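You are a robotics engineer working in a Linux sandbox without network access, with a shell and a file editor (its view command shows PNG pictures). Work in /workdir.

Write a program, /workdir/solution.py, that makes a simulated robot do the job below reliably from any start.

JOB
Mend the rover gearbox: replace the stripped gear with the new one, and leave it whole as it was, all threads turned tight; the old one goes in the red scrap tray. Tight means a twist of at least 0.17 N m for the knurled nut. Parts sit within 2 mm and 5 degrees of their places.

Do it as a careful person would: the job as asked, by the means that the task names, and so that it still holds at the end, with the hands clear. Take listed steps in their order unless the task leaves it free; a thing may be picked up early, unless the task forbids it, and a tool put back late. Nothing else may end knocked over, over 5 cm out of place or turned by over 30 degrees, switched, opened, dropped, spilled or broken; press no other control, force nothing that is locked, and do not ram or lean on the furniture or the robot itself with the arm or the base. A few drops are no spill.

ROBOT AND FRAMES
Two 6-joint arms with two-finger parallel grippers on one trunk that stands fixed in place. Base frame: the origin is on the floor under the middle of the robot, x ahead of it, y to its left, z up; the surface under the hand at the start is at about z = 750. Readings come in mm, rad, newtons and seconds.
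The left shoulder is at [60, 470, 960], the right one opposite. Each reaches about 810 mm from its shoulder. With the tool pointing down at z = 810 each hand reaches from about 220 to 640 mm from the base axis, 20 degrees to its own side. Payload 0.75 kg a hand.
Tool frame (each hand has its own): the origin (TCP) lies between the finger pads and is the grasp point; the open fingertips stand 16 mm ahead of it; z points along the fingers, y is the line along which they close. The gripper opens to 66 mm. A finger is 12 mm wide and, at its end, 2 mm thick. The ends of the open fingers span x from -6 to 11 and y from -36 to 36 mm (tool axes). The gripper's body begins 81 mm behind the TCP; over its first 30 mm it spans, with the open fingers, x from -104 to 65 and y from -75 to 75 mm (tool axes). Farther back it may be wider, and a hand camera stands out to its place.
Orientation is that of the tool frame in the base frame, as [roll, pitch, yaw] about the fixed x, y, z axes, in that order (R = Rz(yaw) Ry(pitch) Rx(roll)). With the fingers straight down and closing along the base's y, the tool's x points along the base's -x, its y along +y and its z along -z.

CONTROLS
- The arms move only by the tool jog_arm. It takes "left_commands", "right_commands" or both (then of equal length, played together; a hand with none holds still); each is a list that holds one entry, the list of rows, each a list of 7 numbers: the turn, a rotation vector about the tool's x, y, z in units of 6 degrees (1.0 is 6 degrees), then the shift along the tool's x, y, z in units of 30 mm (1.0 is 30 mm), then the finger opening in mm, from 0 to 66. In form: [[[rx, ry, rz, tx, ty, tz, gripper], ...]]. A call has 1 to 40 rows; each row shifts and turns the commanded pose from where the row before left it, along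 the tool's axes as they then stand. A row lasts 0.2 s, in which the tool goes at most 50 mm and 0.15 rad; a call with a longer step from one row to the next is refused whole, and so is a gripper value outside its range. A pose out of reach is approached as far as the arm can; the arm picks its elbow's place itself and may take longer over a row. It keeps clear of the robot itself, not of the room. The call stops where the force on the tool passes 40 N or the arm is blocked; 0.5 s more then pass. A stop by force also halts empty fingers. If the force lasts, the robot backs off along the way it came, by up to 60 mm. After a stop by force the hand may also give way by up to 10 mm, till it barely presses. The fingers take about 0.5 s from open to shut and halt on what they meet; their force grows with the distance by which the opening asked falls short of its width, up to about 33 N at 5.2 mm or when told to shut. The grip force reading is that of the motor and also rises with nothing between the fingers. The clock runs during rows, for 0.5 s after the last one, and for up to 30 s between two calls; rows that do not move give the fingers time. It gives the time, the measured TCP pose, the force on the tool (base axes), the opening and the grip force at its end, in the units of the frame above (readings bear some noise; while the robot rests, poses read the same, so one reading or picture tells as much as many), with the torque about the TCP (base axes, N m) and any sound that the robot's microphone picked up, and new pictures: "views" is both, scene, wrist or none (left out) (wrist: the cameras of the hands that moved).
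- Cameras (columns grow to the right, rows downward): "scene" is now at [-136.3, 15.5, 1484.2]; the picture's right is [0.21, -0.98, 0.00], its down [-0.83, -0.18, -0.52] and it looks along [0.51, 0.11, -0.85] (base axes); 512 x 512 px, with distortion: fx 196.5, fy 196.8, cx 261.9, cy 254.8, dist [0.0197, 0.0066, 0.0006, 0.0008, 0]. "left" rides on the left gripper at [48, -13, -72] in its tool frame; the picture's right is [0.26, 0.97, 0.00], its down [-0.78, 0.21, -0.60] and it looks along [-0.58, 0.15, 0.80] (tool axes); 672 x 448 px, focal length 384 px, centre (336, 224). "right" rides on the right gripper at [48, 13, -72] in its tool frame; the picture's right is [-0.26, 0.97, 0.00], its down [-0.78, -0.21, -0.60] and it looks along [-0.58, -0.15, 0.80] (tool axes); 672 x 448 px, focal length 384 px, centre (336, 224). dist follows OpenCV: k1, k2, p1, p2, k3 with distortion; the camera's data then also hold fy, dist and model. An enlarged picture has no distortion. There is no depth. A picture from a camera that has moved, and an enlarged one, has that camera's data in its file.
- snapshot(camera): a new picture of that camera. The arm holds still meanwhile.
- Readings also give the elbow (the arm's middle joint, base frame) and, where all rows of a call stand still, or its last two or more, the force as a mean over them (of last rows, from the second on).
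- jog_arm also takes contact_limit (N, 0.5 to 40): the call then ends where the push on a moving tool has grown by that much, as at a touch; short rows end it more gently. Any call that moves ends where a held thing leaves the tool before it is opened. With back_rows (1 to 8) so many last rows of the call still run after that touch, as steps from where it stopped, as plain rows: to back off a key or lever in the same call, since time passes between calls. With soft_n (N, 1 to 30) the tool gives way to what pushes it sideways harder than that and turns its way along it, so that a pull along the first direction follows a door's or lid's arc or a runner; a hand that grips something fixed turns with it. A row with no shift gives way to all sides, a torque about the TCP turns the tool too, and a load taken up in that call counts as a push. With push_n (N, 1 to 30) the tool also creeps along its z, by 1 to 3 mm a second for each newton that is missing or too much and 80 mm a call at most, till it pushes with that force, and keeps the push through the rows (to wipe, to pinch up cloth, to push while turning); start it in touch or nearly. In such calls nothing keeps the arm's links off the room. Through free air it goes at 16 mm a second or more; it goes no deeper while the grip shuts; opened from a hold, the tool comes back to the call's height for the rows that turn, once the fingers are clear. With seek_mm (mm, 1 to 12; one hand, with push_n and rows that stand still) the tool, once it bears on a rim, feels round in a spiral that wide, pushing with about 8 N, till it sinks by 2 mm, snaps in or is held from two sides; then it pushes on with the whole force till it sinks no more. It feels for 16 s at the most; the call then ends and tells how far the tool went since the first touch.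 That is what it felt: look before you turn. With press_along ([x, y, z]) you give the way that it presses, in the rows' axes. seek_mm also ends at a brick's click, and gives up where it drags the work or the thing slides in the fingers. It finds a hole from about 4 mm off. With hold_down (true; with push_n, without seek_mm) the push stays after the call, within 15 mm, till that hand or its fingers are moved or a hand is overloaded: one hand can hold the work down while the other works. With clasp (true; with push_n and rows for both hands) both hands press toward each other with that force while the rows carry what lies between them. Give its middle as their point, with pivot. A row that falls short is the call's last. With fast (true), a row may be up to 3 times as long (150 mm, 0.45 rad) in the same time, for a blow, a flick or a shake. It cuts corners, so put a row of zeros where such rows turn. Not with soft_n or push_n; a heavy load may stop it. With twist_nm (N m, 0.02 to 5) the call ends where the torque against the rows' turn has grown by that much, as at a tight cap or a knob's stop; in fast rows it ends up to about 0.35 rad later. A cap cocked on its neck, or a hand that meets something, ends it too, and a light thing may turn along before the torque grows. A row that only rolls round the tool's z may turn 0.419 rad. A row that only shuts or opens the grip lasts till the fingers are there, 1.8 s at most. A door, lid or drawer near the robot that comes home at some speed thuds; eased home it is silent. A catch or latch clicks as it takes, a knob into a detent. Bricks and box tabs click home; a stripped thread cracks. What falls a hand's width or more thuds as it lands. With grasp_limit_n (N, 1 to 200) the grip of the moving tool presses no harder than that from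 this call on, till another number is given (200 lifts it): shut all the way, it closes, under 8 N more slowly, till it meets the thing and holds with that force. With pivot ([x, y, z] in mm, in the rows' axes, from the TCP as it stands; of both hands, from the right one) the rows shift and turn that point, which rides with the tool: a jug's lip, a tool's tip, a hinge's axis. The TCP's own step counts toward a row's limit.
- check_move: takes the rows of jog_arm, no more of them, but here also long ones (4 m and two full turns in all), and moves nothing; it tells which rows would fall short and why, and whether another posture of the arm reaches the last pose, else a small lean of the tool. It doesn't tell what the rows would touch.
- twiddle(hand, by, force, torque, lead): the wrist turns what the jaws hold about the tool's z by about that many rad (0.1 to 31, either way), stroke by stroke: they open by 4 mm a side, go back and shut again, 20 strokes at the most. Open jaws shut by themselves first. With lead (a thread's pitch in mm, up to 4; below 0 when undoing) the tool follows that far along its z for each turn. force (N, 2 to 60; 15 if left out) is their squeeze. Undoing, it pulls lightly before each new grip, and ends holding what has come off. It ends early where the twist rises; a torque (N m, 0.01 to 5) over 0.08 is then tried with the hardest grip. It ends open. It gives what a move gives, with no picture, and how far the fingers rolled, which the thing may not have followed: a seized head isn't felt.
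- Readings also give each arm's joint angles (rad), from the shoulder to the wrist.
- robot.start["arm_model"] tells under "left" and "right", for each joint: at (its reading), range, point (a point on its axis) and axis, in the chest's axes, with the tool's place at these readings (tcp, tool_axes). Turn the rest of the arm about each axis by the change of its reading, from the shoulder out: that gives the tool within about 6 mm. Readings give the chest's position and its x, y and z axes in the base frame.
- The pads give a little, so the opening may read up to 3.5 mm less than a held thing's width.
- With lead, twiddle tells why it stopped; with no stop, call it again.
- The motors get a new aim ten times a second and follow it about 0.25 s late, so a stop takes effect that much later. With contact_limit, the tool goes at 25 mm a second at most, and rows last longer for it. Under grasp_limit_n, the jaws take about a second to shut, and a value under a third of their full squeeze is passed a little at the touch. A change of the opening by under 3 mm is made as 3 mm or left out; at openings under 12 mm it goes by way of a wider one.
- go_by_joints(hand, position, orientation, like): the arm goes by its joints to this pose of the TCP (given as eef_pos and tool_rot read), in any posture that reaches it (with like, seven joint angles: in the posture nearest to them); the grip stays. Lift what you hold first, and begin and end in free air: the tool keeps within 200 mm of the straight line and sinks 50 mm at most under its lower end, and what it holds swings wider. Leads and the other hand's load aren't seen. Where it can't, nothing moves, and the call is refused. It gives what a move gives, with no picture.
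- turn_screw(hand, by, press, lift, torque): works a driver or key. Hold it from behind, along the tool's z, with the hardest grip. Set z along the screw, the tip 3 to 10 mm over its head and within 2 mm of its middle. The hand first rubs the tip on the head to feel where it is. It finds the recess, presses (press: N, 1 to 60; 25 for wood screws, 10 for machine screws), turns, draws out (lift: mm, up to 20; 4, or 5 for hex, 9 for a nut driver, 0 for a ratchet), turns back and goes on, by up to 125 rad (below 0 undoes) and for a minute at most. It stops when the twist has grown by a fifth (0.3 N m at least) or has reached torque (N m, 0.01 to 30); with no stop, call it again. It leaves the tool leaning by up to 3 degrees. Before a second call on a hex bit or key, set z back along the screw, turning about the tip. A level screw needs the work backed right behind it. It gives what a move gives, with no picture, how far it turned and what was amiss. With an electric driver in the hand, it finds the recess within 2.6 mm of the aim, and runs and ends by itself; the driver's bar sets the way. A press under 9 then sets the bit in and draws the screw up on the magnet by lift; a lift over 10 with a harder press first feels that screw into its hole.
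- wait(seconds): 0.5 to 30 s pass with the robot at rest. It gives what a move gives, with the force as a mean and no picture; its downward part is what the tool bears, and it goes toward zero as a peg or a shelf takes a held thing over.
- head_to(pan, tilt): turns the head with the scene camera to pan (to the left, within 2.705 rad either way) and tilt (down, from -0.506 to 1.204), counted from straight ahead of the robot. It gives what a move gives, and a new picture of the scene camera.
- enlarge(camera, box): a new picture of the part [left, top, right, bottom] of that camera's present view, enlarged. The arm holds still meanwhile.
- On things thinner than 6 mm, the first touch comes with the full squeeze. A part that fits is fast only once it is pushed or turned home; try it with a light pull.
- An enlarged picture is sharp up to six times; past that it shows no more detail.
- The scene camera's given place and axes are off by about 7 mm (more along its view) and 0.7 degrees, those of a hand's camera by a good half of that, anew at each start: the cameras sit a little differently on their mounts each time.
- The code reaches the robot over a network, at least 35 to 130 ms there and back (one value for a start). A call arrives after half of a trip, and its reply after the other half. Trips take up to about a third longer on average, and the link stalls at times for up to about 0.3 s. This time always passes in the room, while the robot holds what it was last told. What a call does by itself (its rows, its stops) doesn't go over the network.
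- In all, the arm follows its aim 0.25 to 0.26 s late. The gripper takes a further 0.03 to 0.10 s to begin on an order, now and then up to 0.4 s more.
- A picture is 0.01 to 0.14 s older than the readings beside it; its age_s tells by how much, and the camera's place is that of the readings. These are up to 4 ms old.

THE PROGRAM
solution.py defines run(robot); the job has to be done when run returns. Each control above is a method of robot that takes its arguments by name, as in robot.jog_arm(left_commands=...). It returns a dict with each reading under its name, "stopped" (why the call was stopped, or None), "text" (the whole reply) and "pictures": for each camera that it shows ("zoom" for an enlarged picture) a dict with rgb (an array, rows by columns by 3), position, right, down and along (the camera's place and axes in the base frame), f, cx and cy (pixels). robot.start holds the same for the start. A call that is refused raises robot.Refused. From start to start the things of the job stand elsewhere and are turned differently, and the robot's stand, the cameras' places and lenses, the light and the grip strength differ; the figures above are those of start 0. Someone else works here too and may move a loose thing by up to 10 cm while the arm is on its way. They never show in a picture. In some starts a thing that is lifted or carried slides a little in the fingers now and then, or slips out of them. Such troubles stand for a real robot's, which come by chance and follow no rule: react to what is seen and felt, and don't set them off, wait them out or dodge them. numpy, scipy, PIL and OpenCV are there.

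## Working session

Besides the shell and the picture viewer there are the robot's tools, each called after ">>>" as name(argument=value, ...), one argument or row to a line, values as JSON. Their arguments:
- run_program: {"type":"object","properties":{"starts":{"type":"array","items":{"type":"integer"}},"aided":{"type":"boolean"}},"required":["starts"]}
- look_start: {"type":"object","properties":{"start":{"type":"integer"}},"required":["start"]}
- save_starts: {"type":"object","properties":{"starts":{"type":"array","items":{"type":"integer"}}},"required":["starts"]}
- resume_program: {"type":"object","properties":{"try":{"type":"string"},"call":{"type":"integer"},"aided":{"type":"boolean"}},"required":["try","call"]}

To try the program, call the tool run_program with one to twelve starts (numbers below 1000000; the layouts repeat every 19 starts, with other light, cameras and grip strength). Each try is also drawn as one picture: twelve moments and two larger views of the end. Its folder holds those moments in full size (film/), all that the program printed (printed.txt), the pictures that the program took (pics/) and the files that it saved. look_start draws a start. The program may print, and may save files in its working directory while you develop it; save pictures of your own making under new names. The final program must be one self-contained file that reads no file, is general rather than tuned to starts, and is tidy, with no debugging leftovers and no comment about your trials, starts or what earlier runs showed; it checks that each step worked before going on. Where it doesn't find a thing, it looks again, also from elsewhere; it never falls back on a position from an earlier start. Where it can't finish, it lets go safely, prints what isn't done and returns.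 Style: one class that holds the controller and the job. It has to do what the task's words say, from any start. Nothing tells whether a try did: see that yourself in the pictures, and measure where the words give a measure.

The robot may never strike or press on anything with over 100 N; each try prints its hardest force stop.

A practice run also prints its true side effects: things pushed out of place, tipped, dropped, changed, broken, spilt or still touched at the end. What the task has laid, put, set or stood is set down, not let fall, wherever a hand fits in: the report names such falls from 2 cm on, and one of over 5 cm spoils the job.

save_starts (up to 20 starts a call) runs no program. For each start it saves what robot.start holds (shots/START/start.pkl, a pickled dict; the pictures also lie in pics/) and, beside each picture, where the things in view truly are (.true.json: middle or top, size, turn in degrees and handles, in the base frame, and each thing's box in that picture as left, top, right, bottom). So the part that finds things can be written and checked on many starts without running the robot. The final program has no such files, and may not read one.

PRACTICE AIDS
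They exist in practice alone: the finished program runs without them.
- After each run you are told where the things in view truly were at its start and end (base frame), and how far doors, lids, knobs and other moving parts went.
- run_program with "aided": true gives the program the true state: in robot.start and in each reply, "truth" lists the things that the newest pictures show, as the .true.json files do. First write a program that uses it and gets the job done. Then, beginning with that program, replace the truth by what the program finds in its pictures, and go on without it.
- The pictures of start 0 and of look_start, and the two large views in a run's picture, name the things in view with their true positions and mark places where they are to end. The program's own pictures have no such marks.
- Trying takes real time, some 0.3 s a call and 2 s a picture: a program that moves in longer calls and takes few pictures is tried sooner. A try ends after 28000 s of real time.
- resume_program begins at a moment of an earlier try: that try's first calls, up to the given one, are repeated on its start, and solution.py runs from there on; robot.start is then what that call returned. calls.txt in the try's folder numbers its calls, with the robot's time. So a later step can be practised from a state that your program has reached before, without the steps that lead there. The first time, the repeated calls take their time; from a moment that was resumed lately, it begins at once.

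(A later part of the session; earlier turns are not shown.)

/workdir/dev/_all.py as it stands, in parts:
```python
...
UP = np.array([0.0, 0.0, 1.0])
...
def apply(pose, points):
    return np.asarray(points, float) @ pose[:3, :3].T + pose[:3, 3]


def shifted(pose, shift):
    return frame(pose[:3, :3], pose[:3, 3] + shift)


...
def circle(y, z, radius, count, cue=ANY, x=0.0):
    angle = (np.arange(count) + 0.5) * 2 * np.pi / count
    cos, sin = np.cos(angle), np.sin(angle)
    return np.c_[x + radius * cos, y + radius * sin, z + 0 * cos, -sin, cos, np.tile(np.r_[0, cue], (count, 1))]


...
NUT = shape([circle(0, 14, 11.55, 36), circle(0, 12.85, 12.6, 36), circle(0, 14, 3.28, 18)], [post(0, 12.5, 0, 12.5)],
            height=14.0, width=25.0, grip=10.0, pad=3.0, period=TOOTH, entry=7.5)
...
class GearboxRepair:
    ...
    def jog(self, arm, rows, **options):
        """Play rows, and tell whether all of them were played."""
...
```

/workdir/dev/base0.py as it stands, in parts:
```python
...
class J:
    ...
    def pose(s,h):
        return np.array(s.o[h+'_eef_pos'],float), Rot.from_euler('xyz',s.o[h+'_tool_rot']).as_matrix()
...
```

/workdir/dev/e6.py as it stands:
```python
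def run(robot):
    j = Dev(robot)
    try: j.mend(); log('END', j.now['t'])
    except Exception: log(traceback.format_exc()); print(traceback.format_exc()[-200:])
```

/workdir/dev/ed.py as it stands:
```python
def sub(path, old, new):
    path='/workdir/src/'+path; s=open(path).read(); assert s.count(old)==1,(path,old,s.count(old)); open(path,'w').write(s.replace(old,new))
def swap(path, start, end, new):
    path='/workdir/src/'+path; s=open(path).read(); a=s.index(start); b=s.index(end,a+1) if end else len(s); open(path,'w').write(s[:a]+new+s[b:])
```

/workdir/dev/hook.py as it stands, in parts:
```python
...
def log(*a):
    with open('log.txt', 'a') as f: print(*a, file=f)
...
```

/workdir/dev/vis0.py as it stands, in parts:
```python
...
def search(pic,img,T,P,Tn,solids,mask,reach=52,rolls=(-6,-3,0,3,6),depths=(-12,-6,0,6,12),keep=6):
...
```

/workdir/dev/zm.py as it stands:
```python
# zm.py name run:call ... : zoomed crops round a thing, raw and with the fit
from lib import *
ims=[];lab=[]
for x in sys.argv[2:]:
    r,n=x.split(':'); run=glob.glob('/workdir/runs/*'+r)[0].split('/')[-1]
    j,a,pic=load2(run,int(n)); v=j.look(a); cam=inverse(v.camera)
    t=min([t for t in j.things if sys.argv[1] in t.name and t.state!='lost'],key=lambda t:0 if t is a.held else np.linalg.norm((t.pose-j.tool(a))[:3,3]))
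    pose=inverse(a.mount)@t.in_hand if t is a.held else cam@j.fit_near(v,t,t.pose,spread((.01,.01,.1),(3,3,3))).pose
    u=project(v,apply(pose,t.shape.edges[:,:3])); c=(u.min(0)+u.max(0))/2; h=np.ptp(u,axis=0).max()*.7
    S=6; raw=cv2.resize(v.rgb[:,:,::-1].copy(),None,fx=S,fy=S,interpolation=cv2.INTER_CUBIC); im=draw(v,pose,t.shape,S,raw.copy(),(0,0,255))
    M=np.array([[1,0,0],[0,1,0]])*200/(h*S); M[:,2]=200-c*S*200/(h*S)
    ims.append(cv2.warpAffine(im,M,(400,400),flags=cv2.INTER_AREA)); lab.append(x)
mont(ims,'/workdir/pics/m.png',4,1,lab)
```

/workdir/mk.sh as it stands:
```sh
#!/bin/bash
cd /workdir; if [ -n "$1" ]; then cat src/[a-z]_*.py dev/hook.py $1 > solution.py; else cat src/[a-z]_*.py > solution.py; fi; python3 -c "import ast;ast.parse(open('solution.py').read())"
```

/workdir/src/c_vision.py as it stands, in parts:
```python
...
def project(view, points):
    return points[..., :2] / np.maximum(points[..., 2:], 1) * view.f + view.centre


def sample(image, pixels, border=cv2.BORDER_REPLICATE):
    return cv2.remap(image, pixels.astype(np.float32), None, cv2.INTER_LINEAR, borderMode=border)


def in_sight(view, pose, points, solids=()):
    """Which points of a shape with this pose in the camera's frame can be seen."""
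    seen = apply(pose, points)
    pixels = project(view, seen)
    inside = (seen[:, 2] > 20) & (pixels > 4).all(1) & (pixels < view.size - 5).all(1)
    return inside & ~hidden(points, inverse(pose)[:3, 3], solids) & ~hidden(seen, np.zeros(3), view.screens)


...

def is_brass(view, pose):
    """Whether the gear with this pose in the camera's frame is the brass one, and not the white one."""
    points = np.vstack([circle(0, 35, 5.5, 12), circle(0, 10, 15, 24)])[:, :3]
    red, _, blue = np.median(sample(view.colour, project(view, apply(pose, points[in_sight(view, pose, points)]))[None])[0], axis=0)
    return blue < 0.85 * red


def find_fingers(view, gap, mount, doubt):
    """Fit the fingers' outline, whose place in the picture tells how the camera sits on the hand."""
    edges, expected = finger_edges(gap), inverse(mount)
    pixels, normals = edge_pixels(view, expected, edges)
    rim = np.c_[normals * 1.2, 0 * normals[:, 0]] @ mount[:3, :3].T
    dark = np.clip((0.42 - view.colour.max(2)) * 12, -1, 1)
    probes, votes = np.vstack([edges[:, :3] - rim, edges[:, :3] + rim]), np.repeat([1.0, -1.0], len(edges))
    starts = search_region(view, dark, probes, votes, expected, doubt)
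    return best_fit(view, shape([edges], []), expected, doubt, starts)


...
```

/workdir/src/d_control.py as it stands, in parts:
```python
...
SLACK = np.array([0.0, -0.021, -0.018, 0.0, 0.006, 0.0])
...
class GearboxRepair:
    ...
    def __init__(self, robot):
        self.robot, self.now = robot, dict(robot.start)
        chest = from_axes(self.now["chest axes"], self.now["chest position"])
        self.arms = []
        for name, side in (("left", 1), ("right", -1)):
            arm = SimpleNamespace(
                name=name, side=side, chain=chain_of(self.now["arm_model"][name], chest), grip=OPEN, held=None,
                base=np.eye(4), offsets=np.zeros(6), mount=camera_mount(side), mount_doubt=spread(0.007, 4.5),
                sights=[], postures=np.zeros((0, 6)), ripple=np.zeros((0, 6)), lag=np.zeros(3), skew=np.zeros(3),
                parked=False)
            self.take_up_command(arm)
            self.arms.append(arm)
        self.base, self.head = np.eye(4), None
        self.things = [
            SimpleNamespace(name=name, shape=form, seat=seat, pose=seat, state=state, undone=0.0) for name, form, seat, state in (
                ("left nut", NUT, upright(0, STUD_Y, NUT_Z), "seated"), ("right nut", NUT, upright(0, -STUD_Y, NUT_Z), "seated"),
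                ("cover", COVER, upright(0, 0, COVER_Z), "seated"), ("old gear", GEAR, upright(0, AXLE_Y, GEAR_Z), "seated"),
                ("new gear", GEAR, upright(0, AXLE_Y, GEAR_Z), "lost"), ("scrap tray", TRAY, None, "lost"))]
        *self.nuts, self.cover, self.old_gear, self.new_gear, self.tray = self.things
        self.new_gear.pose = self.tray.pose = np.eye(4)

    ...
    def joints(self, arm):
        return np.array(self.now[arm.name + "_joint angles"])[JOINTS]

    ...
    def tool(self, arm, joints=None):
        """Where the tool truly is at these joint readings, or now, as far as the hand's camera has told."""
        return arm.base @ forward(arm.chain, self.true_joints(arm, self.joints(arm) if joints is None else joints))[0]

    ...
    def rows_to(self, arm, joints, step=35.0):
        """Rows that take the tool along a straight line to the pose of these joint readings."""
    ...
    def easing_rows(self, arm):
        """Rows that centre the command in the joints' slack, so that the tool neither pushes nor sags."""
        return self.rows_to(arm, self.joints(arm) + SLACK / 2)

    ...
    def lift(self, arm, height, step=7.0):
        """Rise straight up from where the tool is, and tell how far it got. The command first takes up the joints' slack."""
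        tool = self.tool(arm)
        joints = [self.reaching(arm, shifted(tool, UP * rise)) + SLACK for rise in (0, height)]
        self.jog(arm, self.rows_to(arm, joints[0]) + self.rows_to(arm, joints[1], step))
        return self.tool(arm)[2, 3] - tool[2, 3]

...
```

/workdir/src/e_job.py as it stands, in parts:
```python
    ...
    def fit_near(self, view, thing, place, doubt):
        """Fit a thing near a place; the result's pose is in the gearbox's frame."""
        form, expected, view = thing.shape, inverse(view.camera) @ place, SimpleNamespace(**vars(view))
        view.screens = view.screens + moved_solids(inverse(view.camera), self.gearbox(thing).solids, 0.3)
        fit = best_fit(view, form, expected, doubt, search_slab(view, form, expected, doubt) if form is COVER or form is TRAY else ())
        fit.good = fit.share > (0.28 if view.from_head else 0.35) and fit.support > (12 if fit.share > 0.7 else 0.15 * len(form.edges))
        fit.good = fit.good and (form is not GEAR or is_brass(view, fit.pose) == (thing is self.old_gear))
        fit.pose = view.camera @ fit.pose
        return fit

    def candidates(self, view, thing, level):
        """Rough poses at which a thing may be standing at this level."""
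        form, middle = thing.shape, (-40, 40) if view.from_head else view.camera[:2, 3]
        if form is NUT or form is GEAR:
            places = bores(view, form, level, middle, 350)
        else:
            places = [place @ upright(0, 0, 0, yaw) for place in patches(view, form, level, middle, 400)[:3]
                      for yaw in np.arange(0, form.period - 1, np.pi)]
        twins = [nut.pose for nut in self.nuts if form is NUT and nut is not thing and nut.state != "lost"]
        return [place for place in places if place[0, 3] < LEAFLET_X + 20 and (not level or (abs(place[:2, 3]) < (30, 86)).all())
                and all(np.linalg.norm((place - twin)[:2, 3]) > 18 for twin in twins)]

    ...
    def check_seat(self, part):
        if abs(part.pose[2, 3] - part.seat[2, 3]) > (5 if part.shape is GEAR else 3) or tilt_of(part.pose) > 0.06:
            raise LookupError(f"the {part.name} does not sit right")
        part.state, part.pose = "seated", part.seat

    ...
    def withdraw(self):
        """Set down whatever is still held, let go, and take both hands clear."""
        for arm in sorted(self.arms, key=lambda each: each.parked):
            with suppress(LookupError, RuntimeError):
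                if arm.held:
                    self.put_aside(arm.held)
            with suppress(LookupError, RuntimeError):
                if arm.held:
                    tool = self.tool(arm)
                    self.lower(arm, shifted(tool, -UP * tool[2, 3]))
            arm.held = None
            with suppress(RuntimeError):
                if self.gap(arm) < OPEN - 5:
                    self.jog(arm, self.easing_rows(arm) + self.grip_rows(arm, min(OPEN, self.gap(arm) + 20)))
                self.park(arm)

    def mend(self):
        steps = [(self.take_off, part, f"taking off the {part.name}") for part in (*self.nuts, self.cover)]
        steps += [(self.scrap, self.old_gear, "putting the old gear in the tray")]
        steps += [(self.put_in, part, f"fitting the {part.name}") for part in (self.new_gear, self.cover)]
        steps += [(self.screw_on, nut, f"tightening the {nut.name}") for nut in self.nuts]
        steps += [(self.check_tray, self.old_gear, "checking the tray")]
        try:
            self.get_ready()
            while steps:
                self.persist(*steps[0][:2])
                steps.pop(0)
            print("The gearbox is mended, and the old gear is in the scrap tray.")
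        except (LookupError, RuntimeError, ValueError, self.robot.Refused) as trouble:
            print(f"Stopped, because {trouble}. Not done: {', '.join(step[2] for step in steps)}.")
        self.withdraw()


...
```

```bash
cd /workdir; grep CHECK runs/018_start48/log.txt | tail -3; dev/lg.py 018_start48 352 431 2 | grep -v 'jog[56] \|jog19' | sed 's/ tilt \S*//; s/T\[0,72,99\]\S*//' | cut -c1-120
```

```text
CHECK screw_on_left_nut call 262 t 478.9
CHECK screw_on_right_nut call 333 t 622.6
CHECK check_tray_old_gear call 424 t 826.3
356 jog2 r [-3.9,-75.2,124] m[0.4,0.2,-1.9] roll -2.9 gap 23.5 F [-0.1,0.4,0.9] -0.02
357 jog2 r [-3.6,-74.8,124.4] m[0.7,0.6,3.1] roll -2.9 gap 23.5 F [2.9,3.3,9.1] 0.03
## -> lower 1.1
358 jog12 r [4.5,-75.4,123.6] m[8.5,-0.2,2.6] roll -0.01 gap 23.5 F [-2.6,-3.2,8.7] 0.09
359 jog8 r [-3.2,-77.7,123.2] m[0.8,-2.6,1.4] roll 2.88 gap 23.3 F [-0.9,-0.3,10.9] 0.05
360 jog4 r [-3.1,-79.1,123.5] m[-2.2,-4.2,-28] roll 2.88 gap 23.3 F [-3.2,-1.7,-17.6] -0.04
## -> comes_off False
363 fit right nut OK 58 0.65 [-0.2,-73.2,104.4] yaw -0 T[0,-72,105],108,0
365 fit right nut OK 59 0.66 [-0.5,-73,104.7] yaw 0 T[0,-72,105],108,0
366 jog3 r [-3.5,-75.1,123.1] m[-2.2,-1.4,-10.6] roll -2.9 gap 23.3 F [3.4,4.1,4.7] 0.01
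367 jog15 r [-2,-76.8,121.9] m[-1,-3.1,-12.4] roll 2.88 gap 23.5 F [1.4,2.7,3.2] 0.06
370 fit right nut OK 60 0.66 [-0.6,-72.4,103.6] yaw 0 T[0,-72,104],137,0
371 jog3 r [-2.4,-74.6,120.9] m[-1.4,-1.6,-9.9] roll -2.91 gap 23.5 F [2.9,4.2,4.6] -0.04
372 jog15 r [-1.4,-75.7,120.7] m[-0.7,-2.8,-10.6] roll 2.88 gap 23.3 F [1.1,2,2.9] 0.02
377 fit right nut OK 58 0.65 [-0.5,-72.6,102.5] yaw 0 T[0,-72,103],167,0
378 jog3 r [-2.3,-75.1,120.9] m[-0.7,-2.2,-9.7] roll -2.9 gap 23.5 F [-4.3,-3.4,-0.8] 0.04
379 jog15 r [-1.8,-75.5,120.4] m[-0.6,-2.6,-10.6] roll 2.88 gap 23.5 F [0.8,1.8,1.3] 0.06
384 fit right nut OK 54 0.6 [-0.5,-73.1,101.5] yaw -0 T[0,-72,102],-163,0
387 fit right nut OK 59 0.65 [-0.8,-72.4,101.1] yaw 0 T[0,-72,102],-163,0
388 jog3 r [-3.3,-74.7,118.9] m[-0.9,-2,-12.3] roll -2.9 gap 23.5 F [-0.7,0.5,-0.3] 0
389 jog15 r [-2.3,-75.4,118.7] m[-0.2,-2.8,-12.9] roll 2.88 gap 23.3 F [3.8,5.3,2.9] 0.05
394 fit right nut OK 56 0.62 [-0.4,-72.8,101.3] yaw 0 T[0,-72,101],-133,0
396 fit right nut OK 57 0.64 [-0,-73,101.4] yaw 0 T[0,-72,101],-133,0
397 jog3 r [-3,-75.3,114.8] m[-1.9,-1.7,-16.5] roll -2.9 gap 23.5 F [0.6,2.3,-0.4] -0.03
398 jog15 r [-1.9,-75.7,115.1] m[-1.1,-2.1,-16.5] roll 2.88 gap 23.3 F [1,1.5,-0.5] 0.04
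401 fit right nut OK 59 0.66 [-0.6,-72.6,99.6] yaw 0 T[0,-72,100],-102,0
402 jog3 r [-1.7,-73.8,117.1] m[-0.2,-2.2,-12.6] roll -2.9 gap 23.3 F [3.9,4.7,4.1] -0.09
405 jog69 r [-0.6,-73.7,117.4] m[0.5,-2,-12.5] roll 2.89 gap 23.1 F [1.7,1.7,-0.1] 0.06
410 fit right nut OK 55 0.61 [-0.7,-72.6,99] yaw -0  [0,-72,99],-72,0
413 fit right nut OK 62 0.69 [-0.6,-72.6,99.2] yaw 0  [0,-72,99],-72,0
414 jog3 r [-2.3,-75,117.7] m[-0.2,-2.1,-10.2] roll -2.9 gap 23.3 F [-5.2,-4.4,1.3] -0.01
415 STOP row 32 (right hand): the torque grew by the amount asked
415 jog97 r [-1.6,-72.2,116.2] m[0,0,0] roll -1.05 gap 23.5 F [1.6,2.3,-0.6] -0.22
416 jog1 r [-1.6,-72.2,115.1] m[-0,0,-1.1] roll -1.04 gap 23.5 F [3.9,4.5,5.8] 0.27
417 jog1 r [-2,-71.4,116.8] m[-0.4,0.8,0.6] roll -1.01 gap 23.5 F [-0.5,-3.4,0.2] 0.25
418 jog1 r [-2,-71.5,116.4] m[-0.5,0.7,0.2] roll -0.98 gap 23.5 F [-3.7,-4.8,0.1] 0.3
419 jog1 r [-1.7,-71.2,115.8] m[-0.2,1,-0.4] roll -0.95 gap 23.5 F [4.7,4.2,4.6] 0.29
420 jog1 r [-1.7,-71.2,116.1] m[-0.2,1,-0.1] roll -0.93 gap 23.5 F [5.4,5,4.6] 0.33
421 jog1 r [-1.5,-71.4,115.5] m[-0,0.9,-0.6] roll -0.89 gap 23.5 F [5,5.1,2.5] 0.37
## -> TIGHT undone -4.8 twist 0.37 drag 0.06 z 115.5
422 jog3 r [-0.8,-70.5,114.5] m[-0.6,-0.7,-10.1] roll -0.91 gap 45.6 F [3.6,2.9,0.6] -0.04
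423 jog4 r [-0.8,-69.9,144.8] m[-1.7,-1.5,-17.8] roll -0.92 gap 45.6 F [0.3,1,-1.4] -0.02
424 fit right nut OK 56 0.62 [-0.7,-72.7,97] yaw -0  [0,-72,99],177,0
CHECK check_tray_old_gear call 424 t 826.3
## 424 check_tray [old gear]
## 424 find [scrap tray]
425 jog1 r [-0.6,-69.6,161.2] m[0,0.3,-13.8] roll -0.94 gap 45.6 F [6.5,6.5,-0.1] -0.07
426 jog18 r [-187.8,-464.7,260.8] m[7.4,-2.3,-4.1] roll 0.17 gap 65.5 F [2.1,0,0] 0.01
427 fit scrap tray OK 58 0.46 [-105.6,-217.8,-2.2] yaw 45 T[-106,-217,0],45,0
## 427 find [old gear]
428 fit old gear OK 102 0.45 [-105.9,-215.2,5.2] yaw -1.1 T[-104,-216,3.5],-98,0
429 jog8 r [-147.4,-223.6,194] m[-0.1,-7.2,-1] roll 0.85 gap 65.5 F [-2.2,-2.1,-0.8] 0.03
430 fit old gear OK 105 0.43 [-108.6,-211.2,1.8] yaw -1.1 T[-104,-216,3.5],-98,0
## 430 withdraw []
431 jog8 r [-188.1,-466.4,259.8] m[7,-4,-5.2] roll 0.17 gap 65.5 F [2.4,0.3,1.6] -0.01
END 839.7
```

```bash
cd /workdir; grep -E "^(39[0-7]|40[6-9]|41[0-4]) " runs/018_start48/log.txt | grep jog | sed 's/  */ /g; s/, /,/g' | cut -c1-190; python3 - <<'EOF'
import re,glob
for run in sorted(glob.glob('/workdir/runs/018*')):
    L=open(run+'/log.txt').read().split('\n'); out=[]; prev=None
    for l in L:
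        m=re.match(r'(\d+) +jog(\d+) (\w) \[(.*?)\].* gap (\S+)',l)
        if not m: continue
        z=float(m[4].split(',')[2]); g=float(m[5])
        if prev and prev[1]>40 and 20<g<26 and z>60: out.append(f'{m[3]}{prev[0]:.0f}{z-prev[0]:+.1f}')
        prev=(z,g)
    print(run[-2:],*out)
EOF
```

```text
390 jog19 r [-0.6,-74.9,135.1] miss [1.5,-2.0,-11.1] [-0.3,0.8,-1.1] tilt [1.7,2.4] yaw -145.6 roll -2.89 gap 45.2 F [1.8,2.3,-0.4] -0.05 lag [1.3,-1.5,-3.6] t 749.6
391 jog6 r [-2.5,-74.7,116.0] miss [0.4,-0.5,-5.3] [0.5,0.1,-0.2] tilt [2.4,3.1] yaw -144.7 roll -2.9 gap 45.2 F [2.2,2.7,0.5] 0.02 lag [1.3,-1.5,-3.6] t 751.4
392 jog6 r [-3.6,-73.4,124.2] miss [-0.7,0.8,2.9] [0.1,0.2,0.1] tilt [2.3,2.8] yaw -144.4 roll -2.9 gap 45.2 F [0.7,0.2,1.1] -0.05 lag [1.1,-1.0,1.2] t 753.2
393 jog6 r [-3.0,-72.8,125.8] miss [-0.2,1.4,4.5] [0.5,-0.2,0.1] tilt [2.7,3.2] yaw -144.4 roll -2.9 gap 45.2 F [0.7,0.4,0.9] 0.0 lag [1.4,-1.4,-0.3] t 754.9
395 jog6 r [-2.4,-75.2,122.2] miss [0.9,-0.2,0.2] [0.6,-0.1,-0.1] tilt [2.5,3.1] yaw -144.6 roll -2.9 gap 45.2 F [0.4,0.5,1.7] 0.01 lag [1.5,-2.7,-4.4] t 758.1
397 jog3 r [-3.0,-75.3,114.8] miss [-1.9,-1.7,-16.5] [-0.7,0.8,-0.0] tilt [2.3,3.0] yaw -144.6 roll -2.9 gap 23.5 F [0.6,2.3,-0.4] -0.03 lag [1.5,-2.7,-4.5] t 760.9
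406 jog19 r [-0.6,-75.6,132.3] miss [1.4,-2.7,-12.6] [-0.3,0.7,-1.2] tilt [1.8,2.3] yaw -145.7 roll -2.88 gap 45.2 F [2.6,2.2,0.6] 0.04 lag [1.5,-2.7,-4.1] t 797.0
407 jog6 r [-2.8,-75.5,117.1] miss [0.1,-1.3,-3.7] [-0.2,0.6,-0.2] tilt [1.9,2.5] yaw -144.8 roll -2.9 gap 45.2 F [-5.1,-5.1,-0.4] -0.02 lag [1.5,-2.7,-4.1] t 798.8
408 jog6 r [-1.9,-72.7,123.7] miss [1.0,1.5,2.9] [0.3,0.2,-0.2] tilt [2.3,3.0] yaw -144.8 roll -2.9 gap 45.2 F [-1.2,-1.0,0.9] 0.04 lag [1.4,-1.5,-0.8] t 800.6
409 jog6 r [-3.0,-73.3,123.2] miss [-0.1,0.9,2.4] [0.6,0.0,-0.2] tilt [2.5,3.3] yaw -144.8 roll -2.9 gap 45.2 F [-0.3,1.6,1.8] -0.06 lag [0.9,-2.3,-2.2] t 802.3
411 jog6 r [-5.0,-75.5,120.0] miss [-1.4,-0.7,-0.6] [0.2,0.4,-0.3] tilt [2.0,2.7] yaw -144.8 roll -2.9 gap 45.2 F [-2.8,-2.6,0.7] -0.03 lag [1.0,-3.0,-4.4] t 805.5
412 jog6 r [-3.5,-74.5,118.9] miss [0.1,0.3,-1.8] [0.1,0.4,-0.2] tilt [2.0,2.6] yaw -144.8 roll -2.9 gap 45.2 F [-1.5,-1.5,1.1] -0.05 lag [2.2,-2.4,-3.8] t 807.2
414 jog3 r [-2.3,-75.0,117.7] miss [-0.2,-2.1,-10.2] [-0.7,0.7,-0.1] tilt [2.0,2.6] yaw -144.9 roll -2.9 gap 23.3 F [-5.2,-4.4,1.3] -0.01 lag [2.2,-2.4,-3.0] t 810.0
46 l122-2.3 l121-1.5 l122-0.6 l122-1.6 l122-1.0 l123-1.8 l125+0.1 l122-3.3 l122-2.3 l121-4.6 l120-4.7 l122-4.9 l125-5.0 l124-1.8 l124-0.7 l124-1.5 l123-1.8 l122-0.9 l121+0.2 l123-1.5 l124-3.2 l123-0.8 l122-1.0 l120-3.5 l122-5.0 l123-2.7
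48 l120-0.5 l123-3.2 l121-1.8 l122-2.2 l122-1.4 l123-0.3 l126-1.8 r122-3.8 r122-2.0 r120+0.5 r120-4.9 r122-4.3 r122-2.1 r123-0.7 l123-0.8 l123+0.1 l124-0.6 l122-0.1 l122-2.2 l122+0.0 r125-1.6 r122-0.8 r121-0.5 r122-3.2 r122-7.4 r120-3.4 r119-1.2
53 l123-2.4 l122-1.8 l122-2.6 l122+0.0 l124-1.9 l124-2.0 l124-1.9 l120+0.8 l120-2.8 l121-3.6 l122-4.9 l122-5.0 l122-1.4 l124-2.9 l125-2.0 l123-0.6 l123-0.6 l122+0.1 l122-1.0 l122-0.6 l125-2.8 l122-6.3 l121-0.5 l120-1.7 l120-4.7 l120-2.1
55
```

```bash
cd /workdir; cat > dev/t17.py <<'EOF'
import re,sys,numpy as np
np.set_printoptions(suppress=True,linewidth=200)
for run in sys.argv[1:]:
    B=open(f'/workdir/runs/{run}/trace.txt').read().split('--- ')[1:]; prev={}
    for b in B:
        n=int(b.split()[0])
        for a in ('left','right'):
            m=re.search(a+r'_joint angles: (\[.*?\])',b)
            if not m: continue
            q=np.array(eval(m[1]))[[0,1,3,4,5,6]]; g=float(re.search(a+r'_finger_gap: (\S+)',b)[1]); p=np.array(eval(re.search(a+r'_eef_pos: (\[.*?\])',b)[1]))
            if a in prev and prev[a][1]>40 and 20<g<26 and p[2]>830: print(run[-2:],n,a[0],'q',q[[1,2,4,5]].round(2),'dq',((q-prev[a][0])*1000).round(),'dp',(p-prev[a][2]).round(1))
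            prev[a]=(q,g,p)
EOF
python3 dev/t17.py 018_start48 018_start46 | cut -c1-120
```

```text
48 29 l q [ 0.74  1.08  1.31 -2.9 ] dq [  0.  -2.   5.   0. -12.   0.] dp [ 1.  -0.5 -0.1]
48 34 l q [ 0.74  1.08  1.32 -2.9 ] dq [  0.  -1.  12.   2. -16.  -2.] dp [ 0.  -0.3 -2.6]
48 39 l q [ 0.74  1.08  1.31 -2.91] dq [  0.  -2.  10.   2. -16.  -2.] dp [ 0.   0.  -3.1]
48 44 l q [ 0.74  1.08  1.31 -2.9 ] dq [  0.  -2.  11.   1. -14.   0.] dp [ 0.1  0.1 -2.5]
48 49 l q [ 0.74  1.08  1.31 -2.9 ] dq [  0.  -3.  10.   1. -16.   0.] dp [ 0.  -0.1 -1.7]
48 54 l q [ 0.73  1.08  1.32 -2.9 ] dq [ 0. -2.  5.  2. -7.  0.] dp [ 0.3 -0.3 -0.8]
48 59 l q [ 0.73  1.08  1.32 -2.9 ] dq [  0.  -2.  10.   0. -14.   0.] dp [ 0.1  0.  -1.6]
48 87 r q [0.96 0.65 1.4  2.89] dq [ -2.  -7.  27.   4. -26.  -3.] dp [-0.1 -0.1 -4.2]
48 93 r q [0.96 0.65 1.4  2.89] dq [ -3.  -3.  12.   3. -13.  -3.] dp [ 1.  -0.4 -1.3]
48 100 r q [0.97 0.63 1.42 2.89] dq [-1. -4.  7.  6. -9. -2.] dp [ 0.2  0.5 -0.2]
48 106 r q [0.97 0.64 1.41 2.9 ] dq [ -1.   0.  17.   0. -18.   0.] dp [ 0.2 -0.3 -5.3]
48 111 r q [0.97 0.63 1.42 2.89] dq [ -1.  -3.  21.   4. -21.  -2.] dp [ 0.2  0.1 -4.5]
48 116 r q [0.96 0.67 1.39 2.9 ] dq [  0. -10.  28.   3. -26.   0.] dp [ 0.2  0.2 -2.2]
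48 121 r q [0.96 0.66 1.4  2.9 ] dq [ -2. -10.  23.   3. -21.   0.] dp [ 0.8  0.  -1. ]
48 293 l q [0.74 1.06 1.34 2.9 ] dq [ 0.  0.  3. -2. -2.  2.] dp [ 0.   0.2 -0.9]
48 299 l q [0.75 1.05 1.35 2.9 ] dq [ 1.  0.  0. -4.  5.  1.] dp [-1.2  1.1 -0.7]
48 305 l q [0.74 1.06 1.34 2.9 ] dq [ 0.  0.  2. -2. -2.  0.] dp [ 0.8  0.7 -0.9]
48 311 l q [0.75 1.05 1.34 2.9 ] dq [1. 0. 0. 0. 2. 2.] dp [-0.6  0.1 -0.3]
48 316 l q [0.75 1.06 1.34 2.9 ] dq [ 0.  4.  0. -4.  5.  5.] dp [-0.4  1.4 -1.1]
48 323 l q [0.74 1.06 1.34 2.91] dq [ 0.  0.  0. -2.  4.  6.] dp [-0.7  0.6 -0.5]
48 366 r q [ 0.97  0.63  1.43 -2.9 ] dq [ 0.  5. -5.  4.  5.  0.] dp [-0.4 -0.3 -1.5]
48 371 r q [ 0.96  0.64  1.41 -2.91] dq [ -1.  -7.  17.   3. -14.  -4.] dp [-0.1  0.4 -1.4]
48 378 r q [ 0.98  0.62  1.43 -2.9 ] dq [-2.  0.  2.  2. -2.  0.] dp [-0.1  0.  -0.5]
48 388 r q [ 0.98  0.63  1.43 -2.9 ] dq [-2.  2.  7.  3. -8. -1.] dp [ 0.6 -0.3 -3.4]
48 397 r q [ 0.98  0.64  1.42 -2.9 ] dq [  0.   2.  21.   2. -20.   0.] dp [ 0.  -0.4 -6.6]
48 402 r q [ 0.98  0.63  1.41 -2.9 ] dq [ -3.  -2.  16.   3. -17.  -2.] dp [ 1.3 -0.5 -3.7]
48 414 r q [ 1.    0.59  1.45 -2.9 ] dq [-2.  4. -4.  0.  0.  0.] dp [ 1.2  0.2 -0.4]
46 28 l q [ 0.48  1.54  1.08 -2.9 ] dq [ -1.  -2.  10.  -1. -20.  -1.] dp [ 1.8  0.1 -1.8]
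46 33 l q [ 0.48  1.54  1.08 -2.89] dq [  2.  -3.  12.  -2. -21.   2.] dp [-0.1 -0.2 -1.8]
46 38 l q [ 0.48  1.53  1.09 -2.89] dq [  0.   0.   3.  -2. -10.   0.] dp [ 0.  -1.  -0.7]
46 44 l q [ 0.47  1.54  1.07 -2.9 ] dq [  0.  -3.  11.  -4. -21.   0.] dp [ 0.7 -0.6 -1.2]
46 49 l q [ 0.48  1.54  1.09 -2.89] dq [ -1.  -4.  11.  -2. -18.   0.] dp [ 1.7  1.  -1.4]
46 55 l q [ 0.47  1.54  1.08 -2.9 ] dq [  0.  -4.  14.   0. -26.   0.] dp [-0.1 -1.  -2.6]
46 60 l q [ 0.47  1.53  1.09 -2.9 ] dq [  0.  -6.  10.   0. -20.   0.] dp [ 0.6 -0.9 -1.1]
46 90 l q [ 0.97  0.64  1.5  -2.9 ] dq [ 0.  2.  6. -2. -6.  0.] dp [ 0.3  0.3 -2. ]
46 95 l q [ 0.98  0.62  1.51 -2.9 ] dq [  2.   0.   8.  -2. -14.   0.] dp [ 0.7 -0.4 -3.3]
46 101 l q [ 0.95  0.68  1.47 -2.9 ] dq [  2.  -9.  33.  -2. -31.   0.] dp [-0.6  0.2 -5. ]
46 106 l q [ 0.97  0.65  1.49 -2.9 ] dq [  4.  -7.  29.  -3. -27.   0.] dp [-0.7 -0.4 -4.9]
46 111 l q [ 0.96  0.66  1.48 -2.9 ] dq [  2. -11.  37.  -3. -33.   0.] dp [-0.9 -0.2 -4.5]
46 117 l q [ 0.96  0.65  1.49 -2.9 ] dq [  0.  -5.  26.  -3. -23.   0.] dp [ 0.   0.6 -5.1]
46 122 l q [ 0.96  0.65  1.5  -2.9 ] dq [  0.  -7.  19.  -4. -14.   0.] dp [ 0.1  0.7 -1.7]
46 287 l q [0.49 1.5  1.15 2.9 ] dq [ 0.  4. -4.  0. 14.  0.] dp [-1.5  1.3 -0.7]
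46 292 l q [0.5  1.5  1.15 2.9 ] dq [-2.  4. -1.  2. 10.  1.] dp [-0.7  1.2 -0.8]
46 297 l q [0.5  1.5  1.14 2.9 ] dq [ 0.  6. -3.  2. 11.  0.] dp [-0.9  1.1 -1.8]
46 302 l q [0.49 1.51 1.14 2.9 ] dq [-1.  2.  0.  1. 11.  0.] dp [-0.9  1.7 -0.3]
46 307 l q [0.49 1.51 1.13 2.91] dq [0. 0. 0. 0. 7. 4.] dp [-1.3  1.2 -0.8]
46 313 l q [0.49 1.51 1.13 2.91] dq [-3.  2.  2.  0.  4.  5.] dp [ 0.   1.6 -0.9]
46 354 l q [0.98 0.61 1.52 2.89] dq [  0.   0.  10.   2. -12.  -2.] dp [-0.3 -0.5 -3.3]
46 359 l q [0.98 0.61 1.52 2.89] dq [ 0.  0.  2.  3. -4.  0.] dp [-0.4 -0.2 -0.9]
46 365 l q [0.99 0.6  1.54 2.89] dq [ 0.  4. -5.  2. -2. -2.] dp [ 0.1 -1.4 -0.2]
46 371 l q [0.97 0.64 1.5  2.89] dq [  0.   1.  10.   6. -10.  -5.] dp [-0.6 -0.3 -4.5]
46 378 l q [0.96 0.67 1.48 2.89] dq [ -1.  -5.  26.   5. -21.  -5.] dp [-0.9  0.7 -4.6]
46 383 l q [0.96 0.65 1.49 2.89] dq [  0.  -5.  18.   3. -17.  -2.] dp [-0.7 -0.9 -2.5]
```

```bash
cd /workdir/dev; python3 - <<'EOF'
from ed import *
sub('d_control.py','lag=np.zeros(3), skew=np.zeros(3),\n                parked=False)','lag=np.zeros(3), skew=np.zeros(3),\n                astray=np.zeros(6), parked=False)')
sub('d_control.py','''            tool = self.tool(arm)
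            miss, skew =''','''            tool, arm.astray = self.tool(arm), self.joints(arm) - joints
            miss, skew =''')
sub('d_control.py','self.rows_to(arm, self.joints(arm) + SLACK / 2)','self.rows_to(arm, self.joints(arm) - arm.astray + SLACK / 2)')
sub('d_control.py','shifted(tool, UP * rise)) + SLACK for','shifted(tool, UP * rise)) - arm.astray + SLACK for')
swap('c_vision.py','def is_brass','def find_fingers','''def material(view, pose):
    """Whether the gear with this pose in the camera's frame is of brass or of white plastic."""
    points = np.vstack([circle(0, 35, 5.5, 12), circle(0, 10, 15, 24)])[:, :3]
    points = points[in_sight(view, pose, points)]
    if len(points) < 6:
        return None
    red, _, blue = np.median(sample(view.colour, project(view, apply(pose, points))[None])[0], axis=0)
    return "brass" if blue < 0.85 * red else "plastic"


''')
sub('e_job.py','is_brass(view, fit.pose) == (thing is self.old_gear))','material(view, fit.pose) == ("brass" if thing is self.old_gear else "plastic"))')
sub('e_job.py','''        twins = [nut.pose for nut in self.nuts if form is NUT and nut is not thing and nut.state != "lost"]
''','''        twins = [other.pose for other in (*self.nuts, self.old_gear, self.new_gear)
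                 if form is NUT and other is not thing and other.state != "lost"]
''')
sub('e_job.py','(place - twin)[:2, 3]) > 18','(place - twin)[:2, 3]) > 22')
sub('e_job.py','if abs(part.pose[2, 3] - part.seat[2, 3]) > (5','if part.pose[2, 3] - part.seat[2, 3] > (5')
sub('e_job.py','except (LookupError, RuntimeError, ValueError, self.robot.Refused) as trouble:','except Exception as trouble:')
EOF
cd ..; ./mk.sh dev/e6.py; sed -n 1,30p runs/018_start55/log.txt | cut -c1-150 | grep -v jog
```

```text
## 5 get_bearings ['right']
7  sight r OK 310 0.59 [0.5, 1.36, -0.27] [10.9, -3.6, -1.0] maha 0.8
9  sight r OK 259 0.53 [-0.05, 0.24, -0.18] [0.7, -1.9, -0.7] maha 1.4
## 9 get_bearings ['left']
12  sight l OK 308 0.64 [-0.37, -0.68, -2.39] [10.8, -1.5, -3.3] maha 0.9
14  sight l OK 279 0.54 [-0.16, 0.05, 0.21] [0.3, 0.5, -0.2] maha 0.9
## 14 find ['scrap tray']
16  fit scrap tray OK 93 0.73 [-6.0, -234.3, -5.4] yaw 94.3 tilt [0.5, 0.0] from [-9.0, -230.7, 0.0]
      truth [([-9.0, -234.0, 0.0], -86.0, 0)]
16  fit scrap tray OK 68 0.54 [1.0, -222.4, -1.0] yaw 4.2 tilt [0.1, 0.0] from [-9.0, -230.7, 0.0]
      truth [([-9.0, -234.0, 0.0], -86.0, 0)]
## 16 find ['new gear']
17  fit new gear OK 85 0.35 [-139.0, 19.3, 0.8] yaw -3.1 tilt [0.0, -0.0] from [-139.0, 19.0, 0.0]
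      truth [([-139.0, 19.0, -0.5], 154.0, 0)]
17  fit new gear -- 12 0.27 [65.8, -79.0, 7.6] yaw 1.0 tilt [0.1, 0.0] from [63.0, -81.0, 0.0]
19  sight l OK 177 0.43 [0.12, -0.07, 0.06] [0.9, 0.4, -0.3] maha 0.2
19  fit new gear -- 66 0.27 [-139.9, 18.8, 2.7] yaw -3.3 tilt [0.0, 0.0] from [-138.6, 19.3, 0.0]
19  fit new gear -- 66 0.27 [-140.1, 18.8, 3.2] yaw -3.3 tilt [-0.0, 0.0] from [-139.0, 19.4, 0.0]
19  fit new gear -- 13 0.72 [117.6, -36.0, 3.8] yaw 0.0 tilt [0.0, 0.0] from [117.0, -36.6, 0.0]
19  fit new gear -- 9 0.43 [117.0, 101.4, -1.2] yaw 0.5 tilt [0.0, -0.0] from [117.0, 102.4, 0.0]
19  fit new gear -- 15 0.35 [22.0, 74.3, 67.3] yaw 0.0 tilt [0.0, -0.1] from [21.0, 77.4, 65.0]
## raised find error("OpenCV(4.12.0) /io/opencv/modules/imgproc/src/imgwarp.cpp:1703: error: (-215:Assertion failed) !_map1.empty() in function 'remap
Traceback (most recent call last):
  File "solution.py", line 1447, in f
    try: r = inner(self, *a, **k)
```

```bash
cd /workdir/dev; python3 zm.py "new gear" 018_start55:19 018_start46:19 018_start48:19 018_start53:19; grep -h "fit new gear" ../runs/018_start{46,48,53}/log.txt | cut -c1-70 | awk '{printf "%s:%s/%s ", $1,$6,$7} END {print ""}'
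```

```text
17:5/0.26 17:92/0.38 19:105/0.44 202:127/0.53 205:121/0.54 232:120/0.51 17:11/0.29 17:86/0.37 19:98/0.4 203:123/0.58 205:116/0.54 227:111/0.49 23:19/0.21 23:10/0.21 23:112/0.49 23:22/0.24 25:124/0.51 188:136/0.56 190:124/0.56 216:118/0.49 Traceback (most recent call last):
  File "/workdir/dev/zm.py", line 6, in <module>
    j,a,pic=load2(run,int(n)); v=j.look(a); cam=inverse(v.camera)
            ~~~~~^^^^^^^^^^^^
  File "/workdir/dev/lib.py", line 16, in load2
    j,a,pic=load(run,n)
            ~~~~^^^^^^^
  File "/workdir/dev/lib.py", line 12, in load
    d=pickle.load(open(f'/workdir/runs/{run}/v{n:04d}.pkl','rb'));j=GearboxRepair.__new__(GearboxRepair);j.__dict__.update(d['state']);j.note=lambda *a:None
                  ~~~~^^^^^^^^^^^^^^^^^^^^^^^^^^^^^^^^^^^^^^^^^^
FileNotFoundError: [Errno 2] No such file or directory: '/workdir/runs/018_start53/v0019.pkl'
```

View /workdir/pics/m.png

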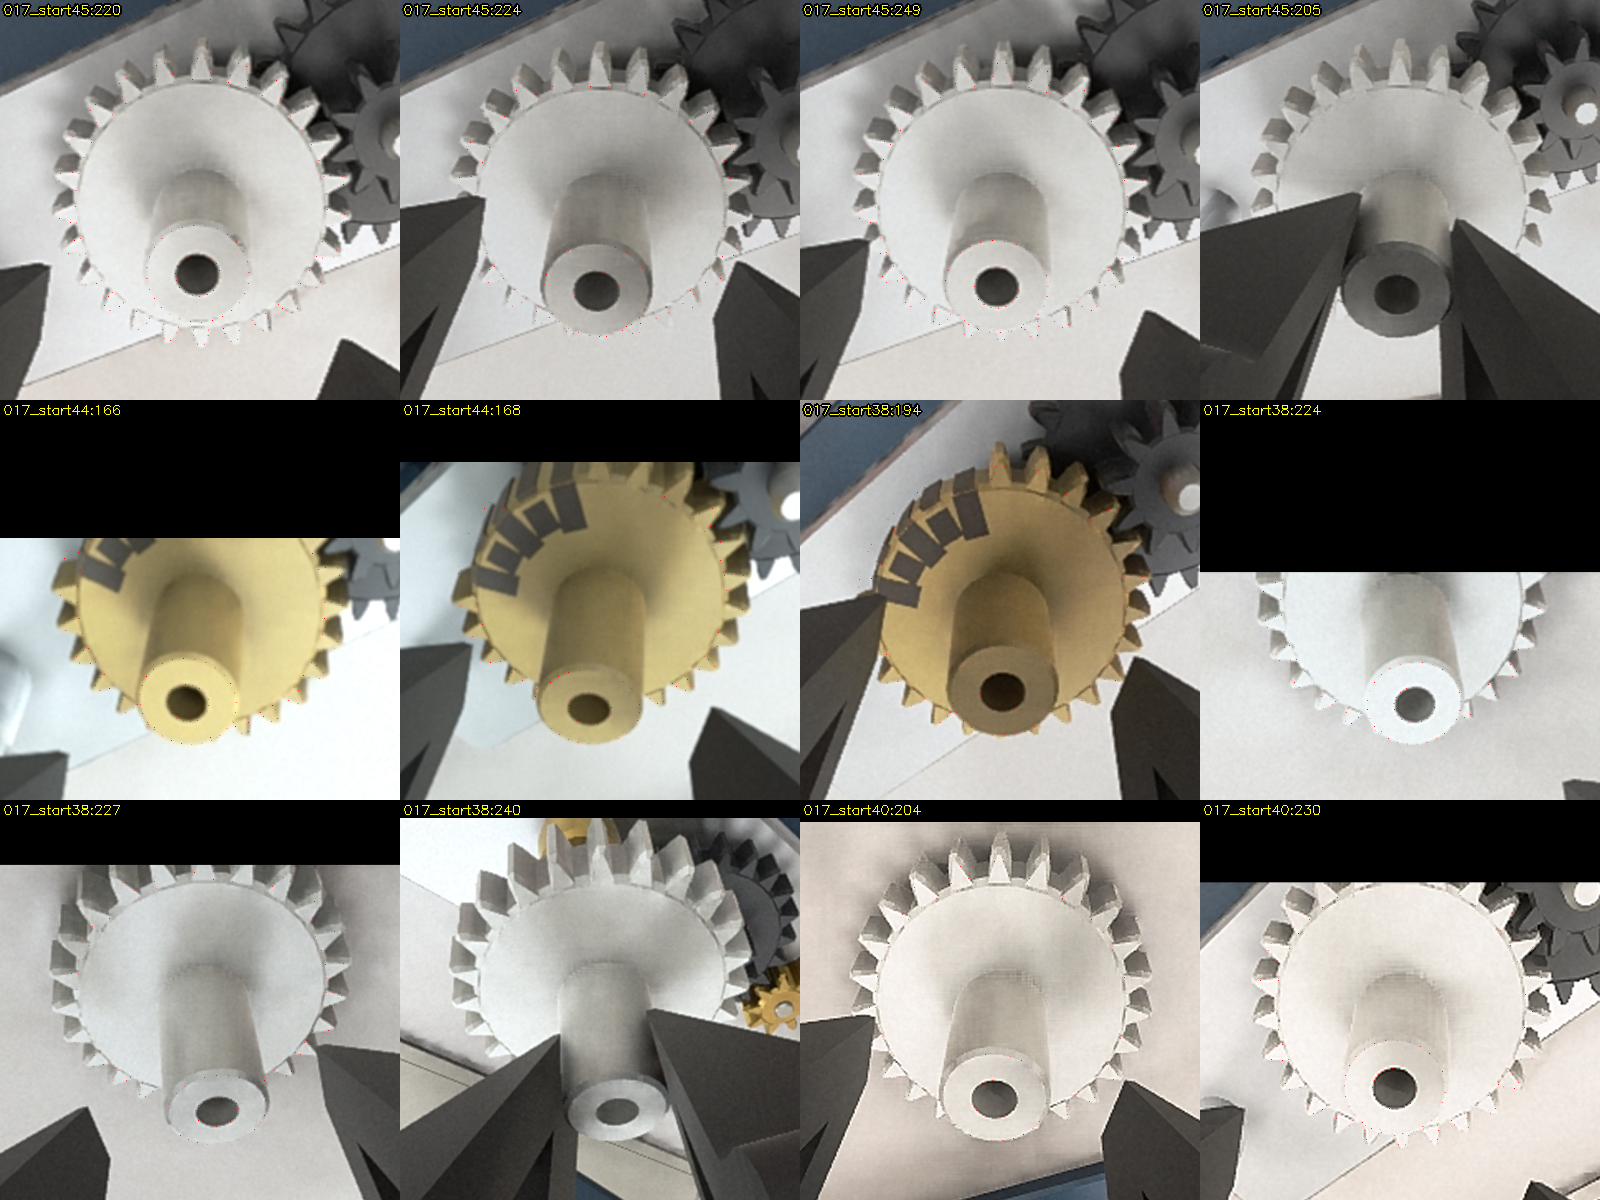

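```bash
cd /workdir/dev; python3 zm.py "new gear" 018_start55:19 018_start46:19 018_start48:19 018_start53:23
```

```text
Traceback (most recent call last):
  File "/workdir/dev/zm.py", line 6, in <module>
    j,a,pic=load2(run,int(n)); v=j.look(a); cam=inverse(v.camera)
                                 ~~~~~~^^^
  File "/workdir/dev/_all.py", line 867, in look
    picture = self.call("snapshot", camera=arm.name)["pictures"][arm.name]
                                           ^^^^^^^^
AttributeError: 'NoneType' object has no attribute 'name'
```

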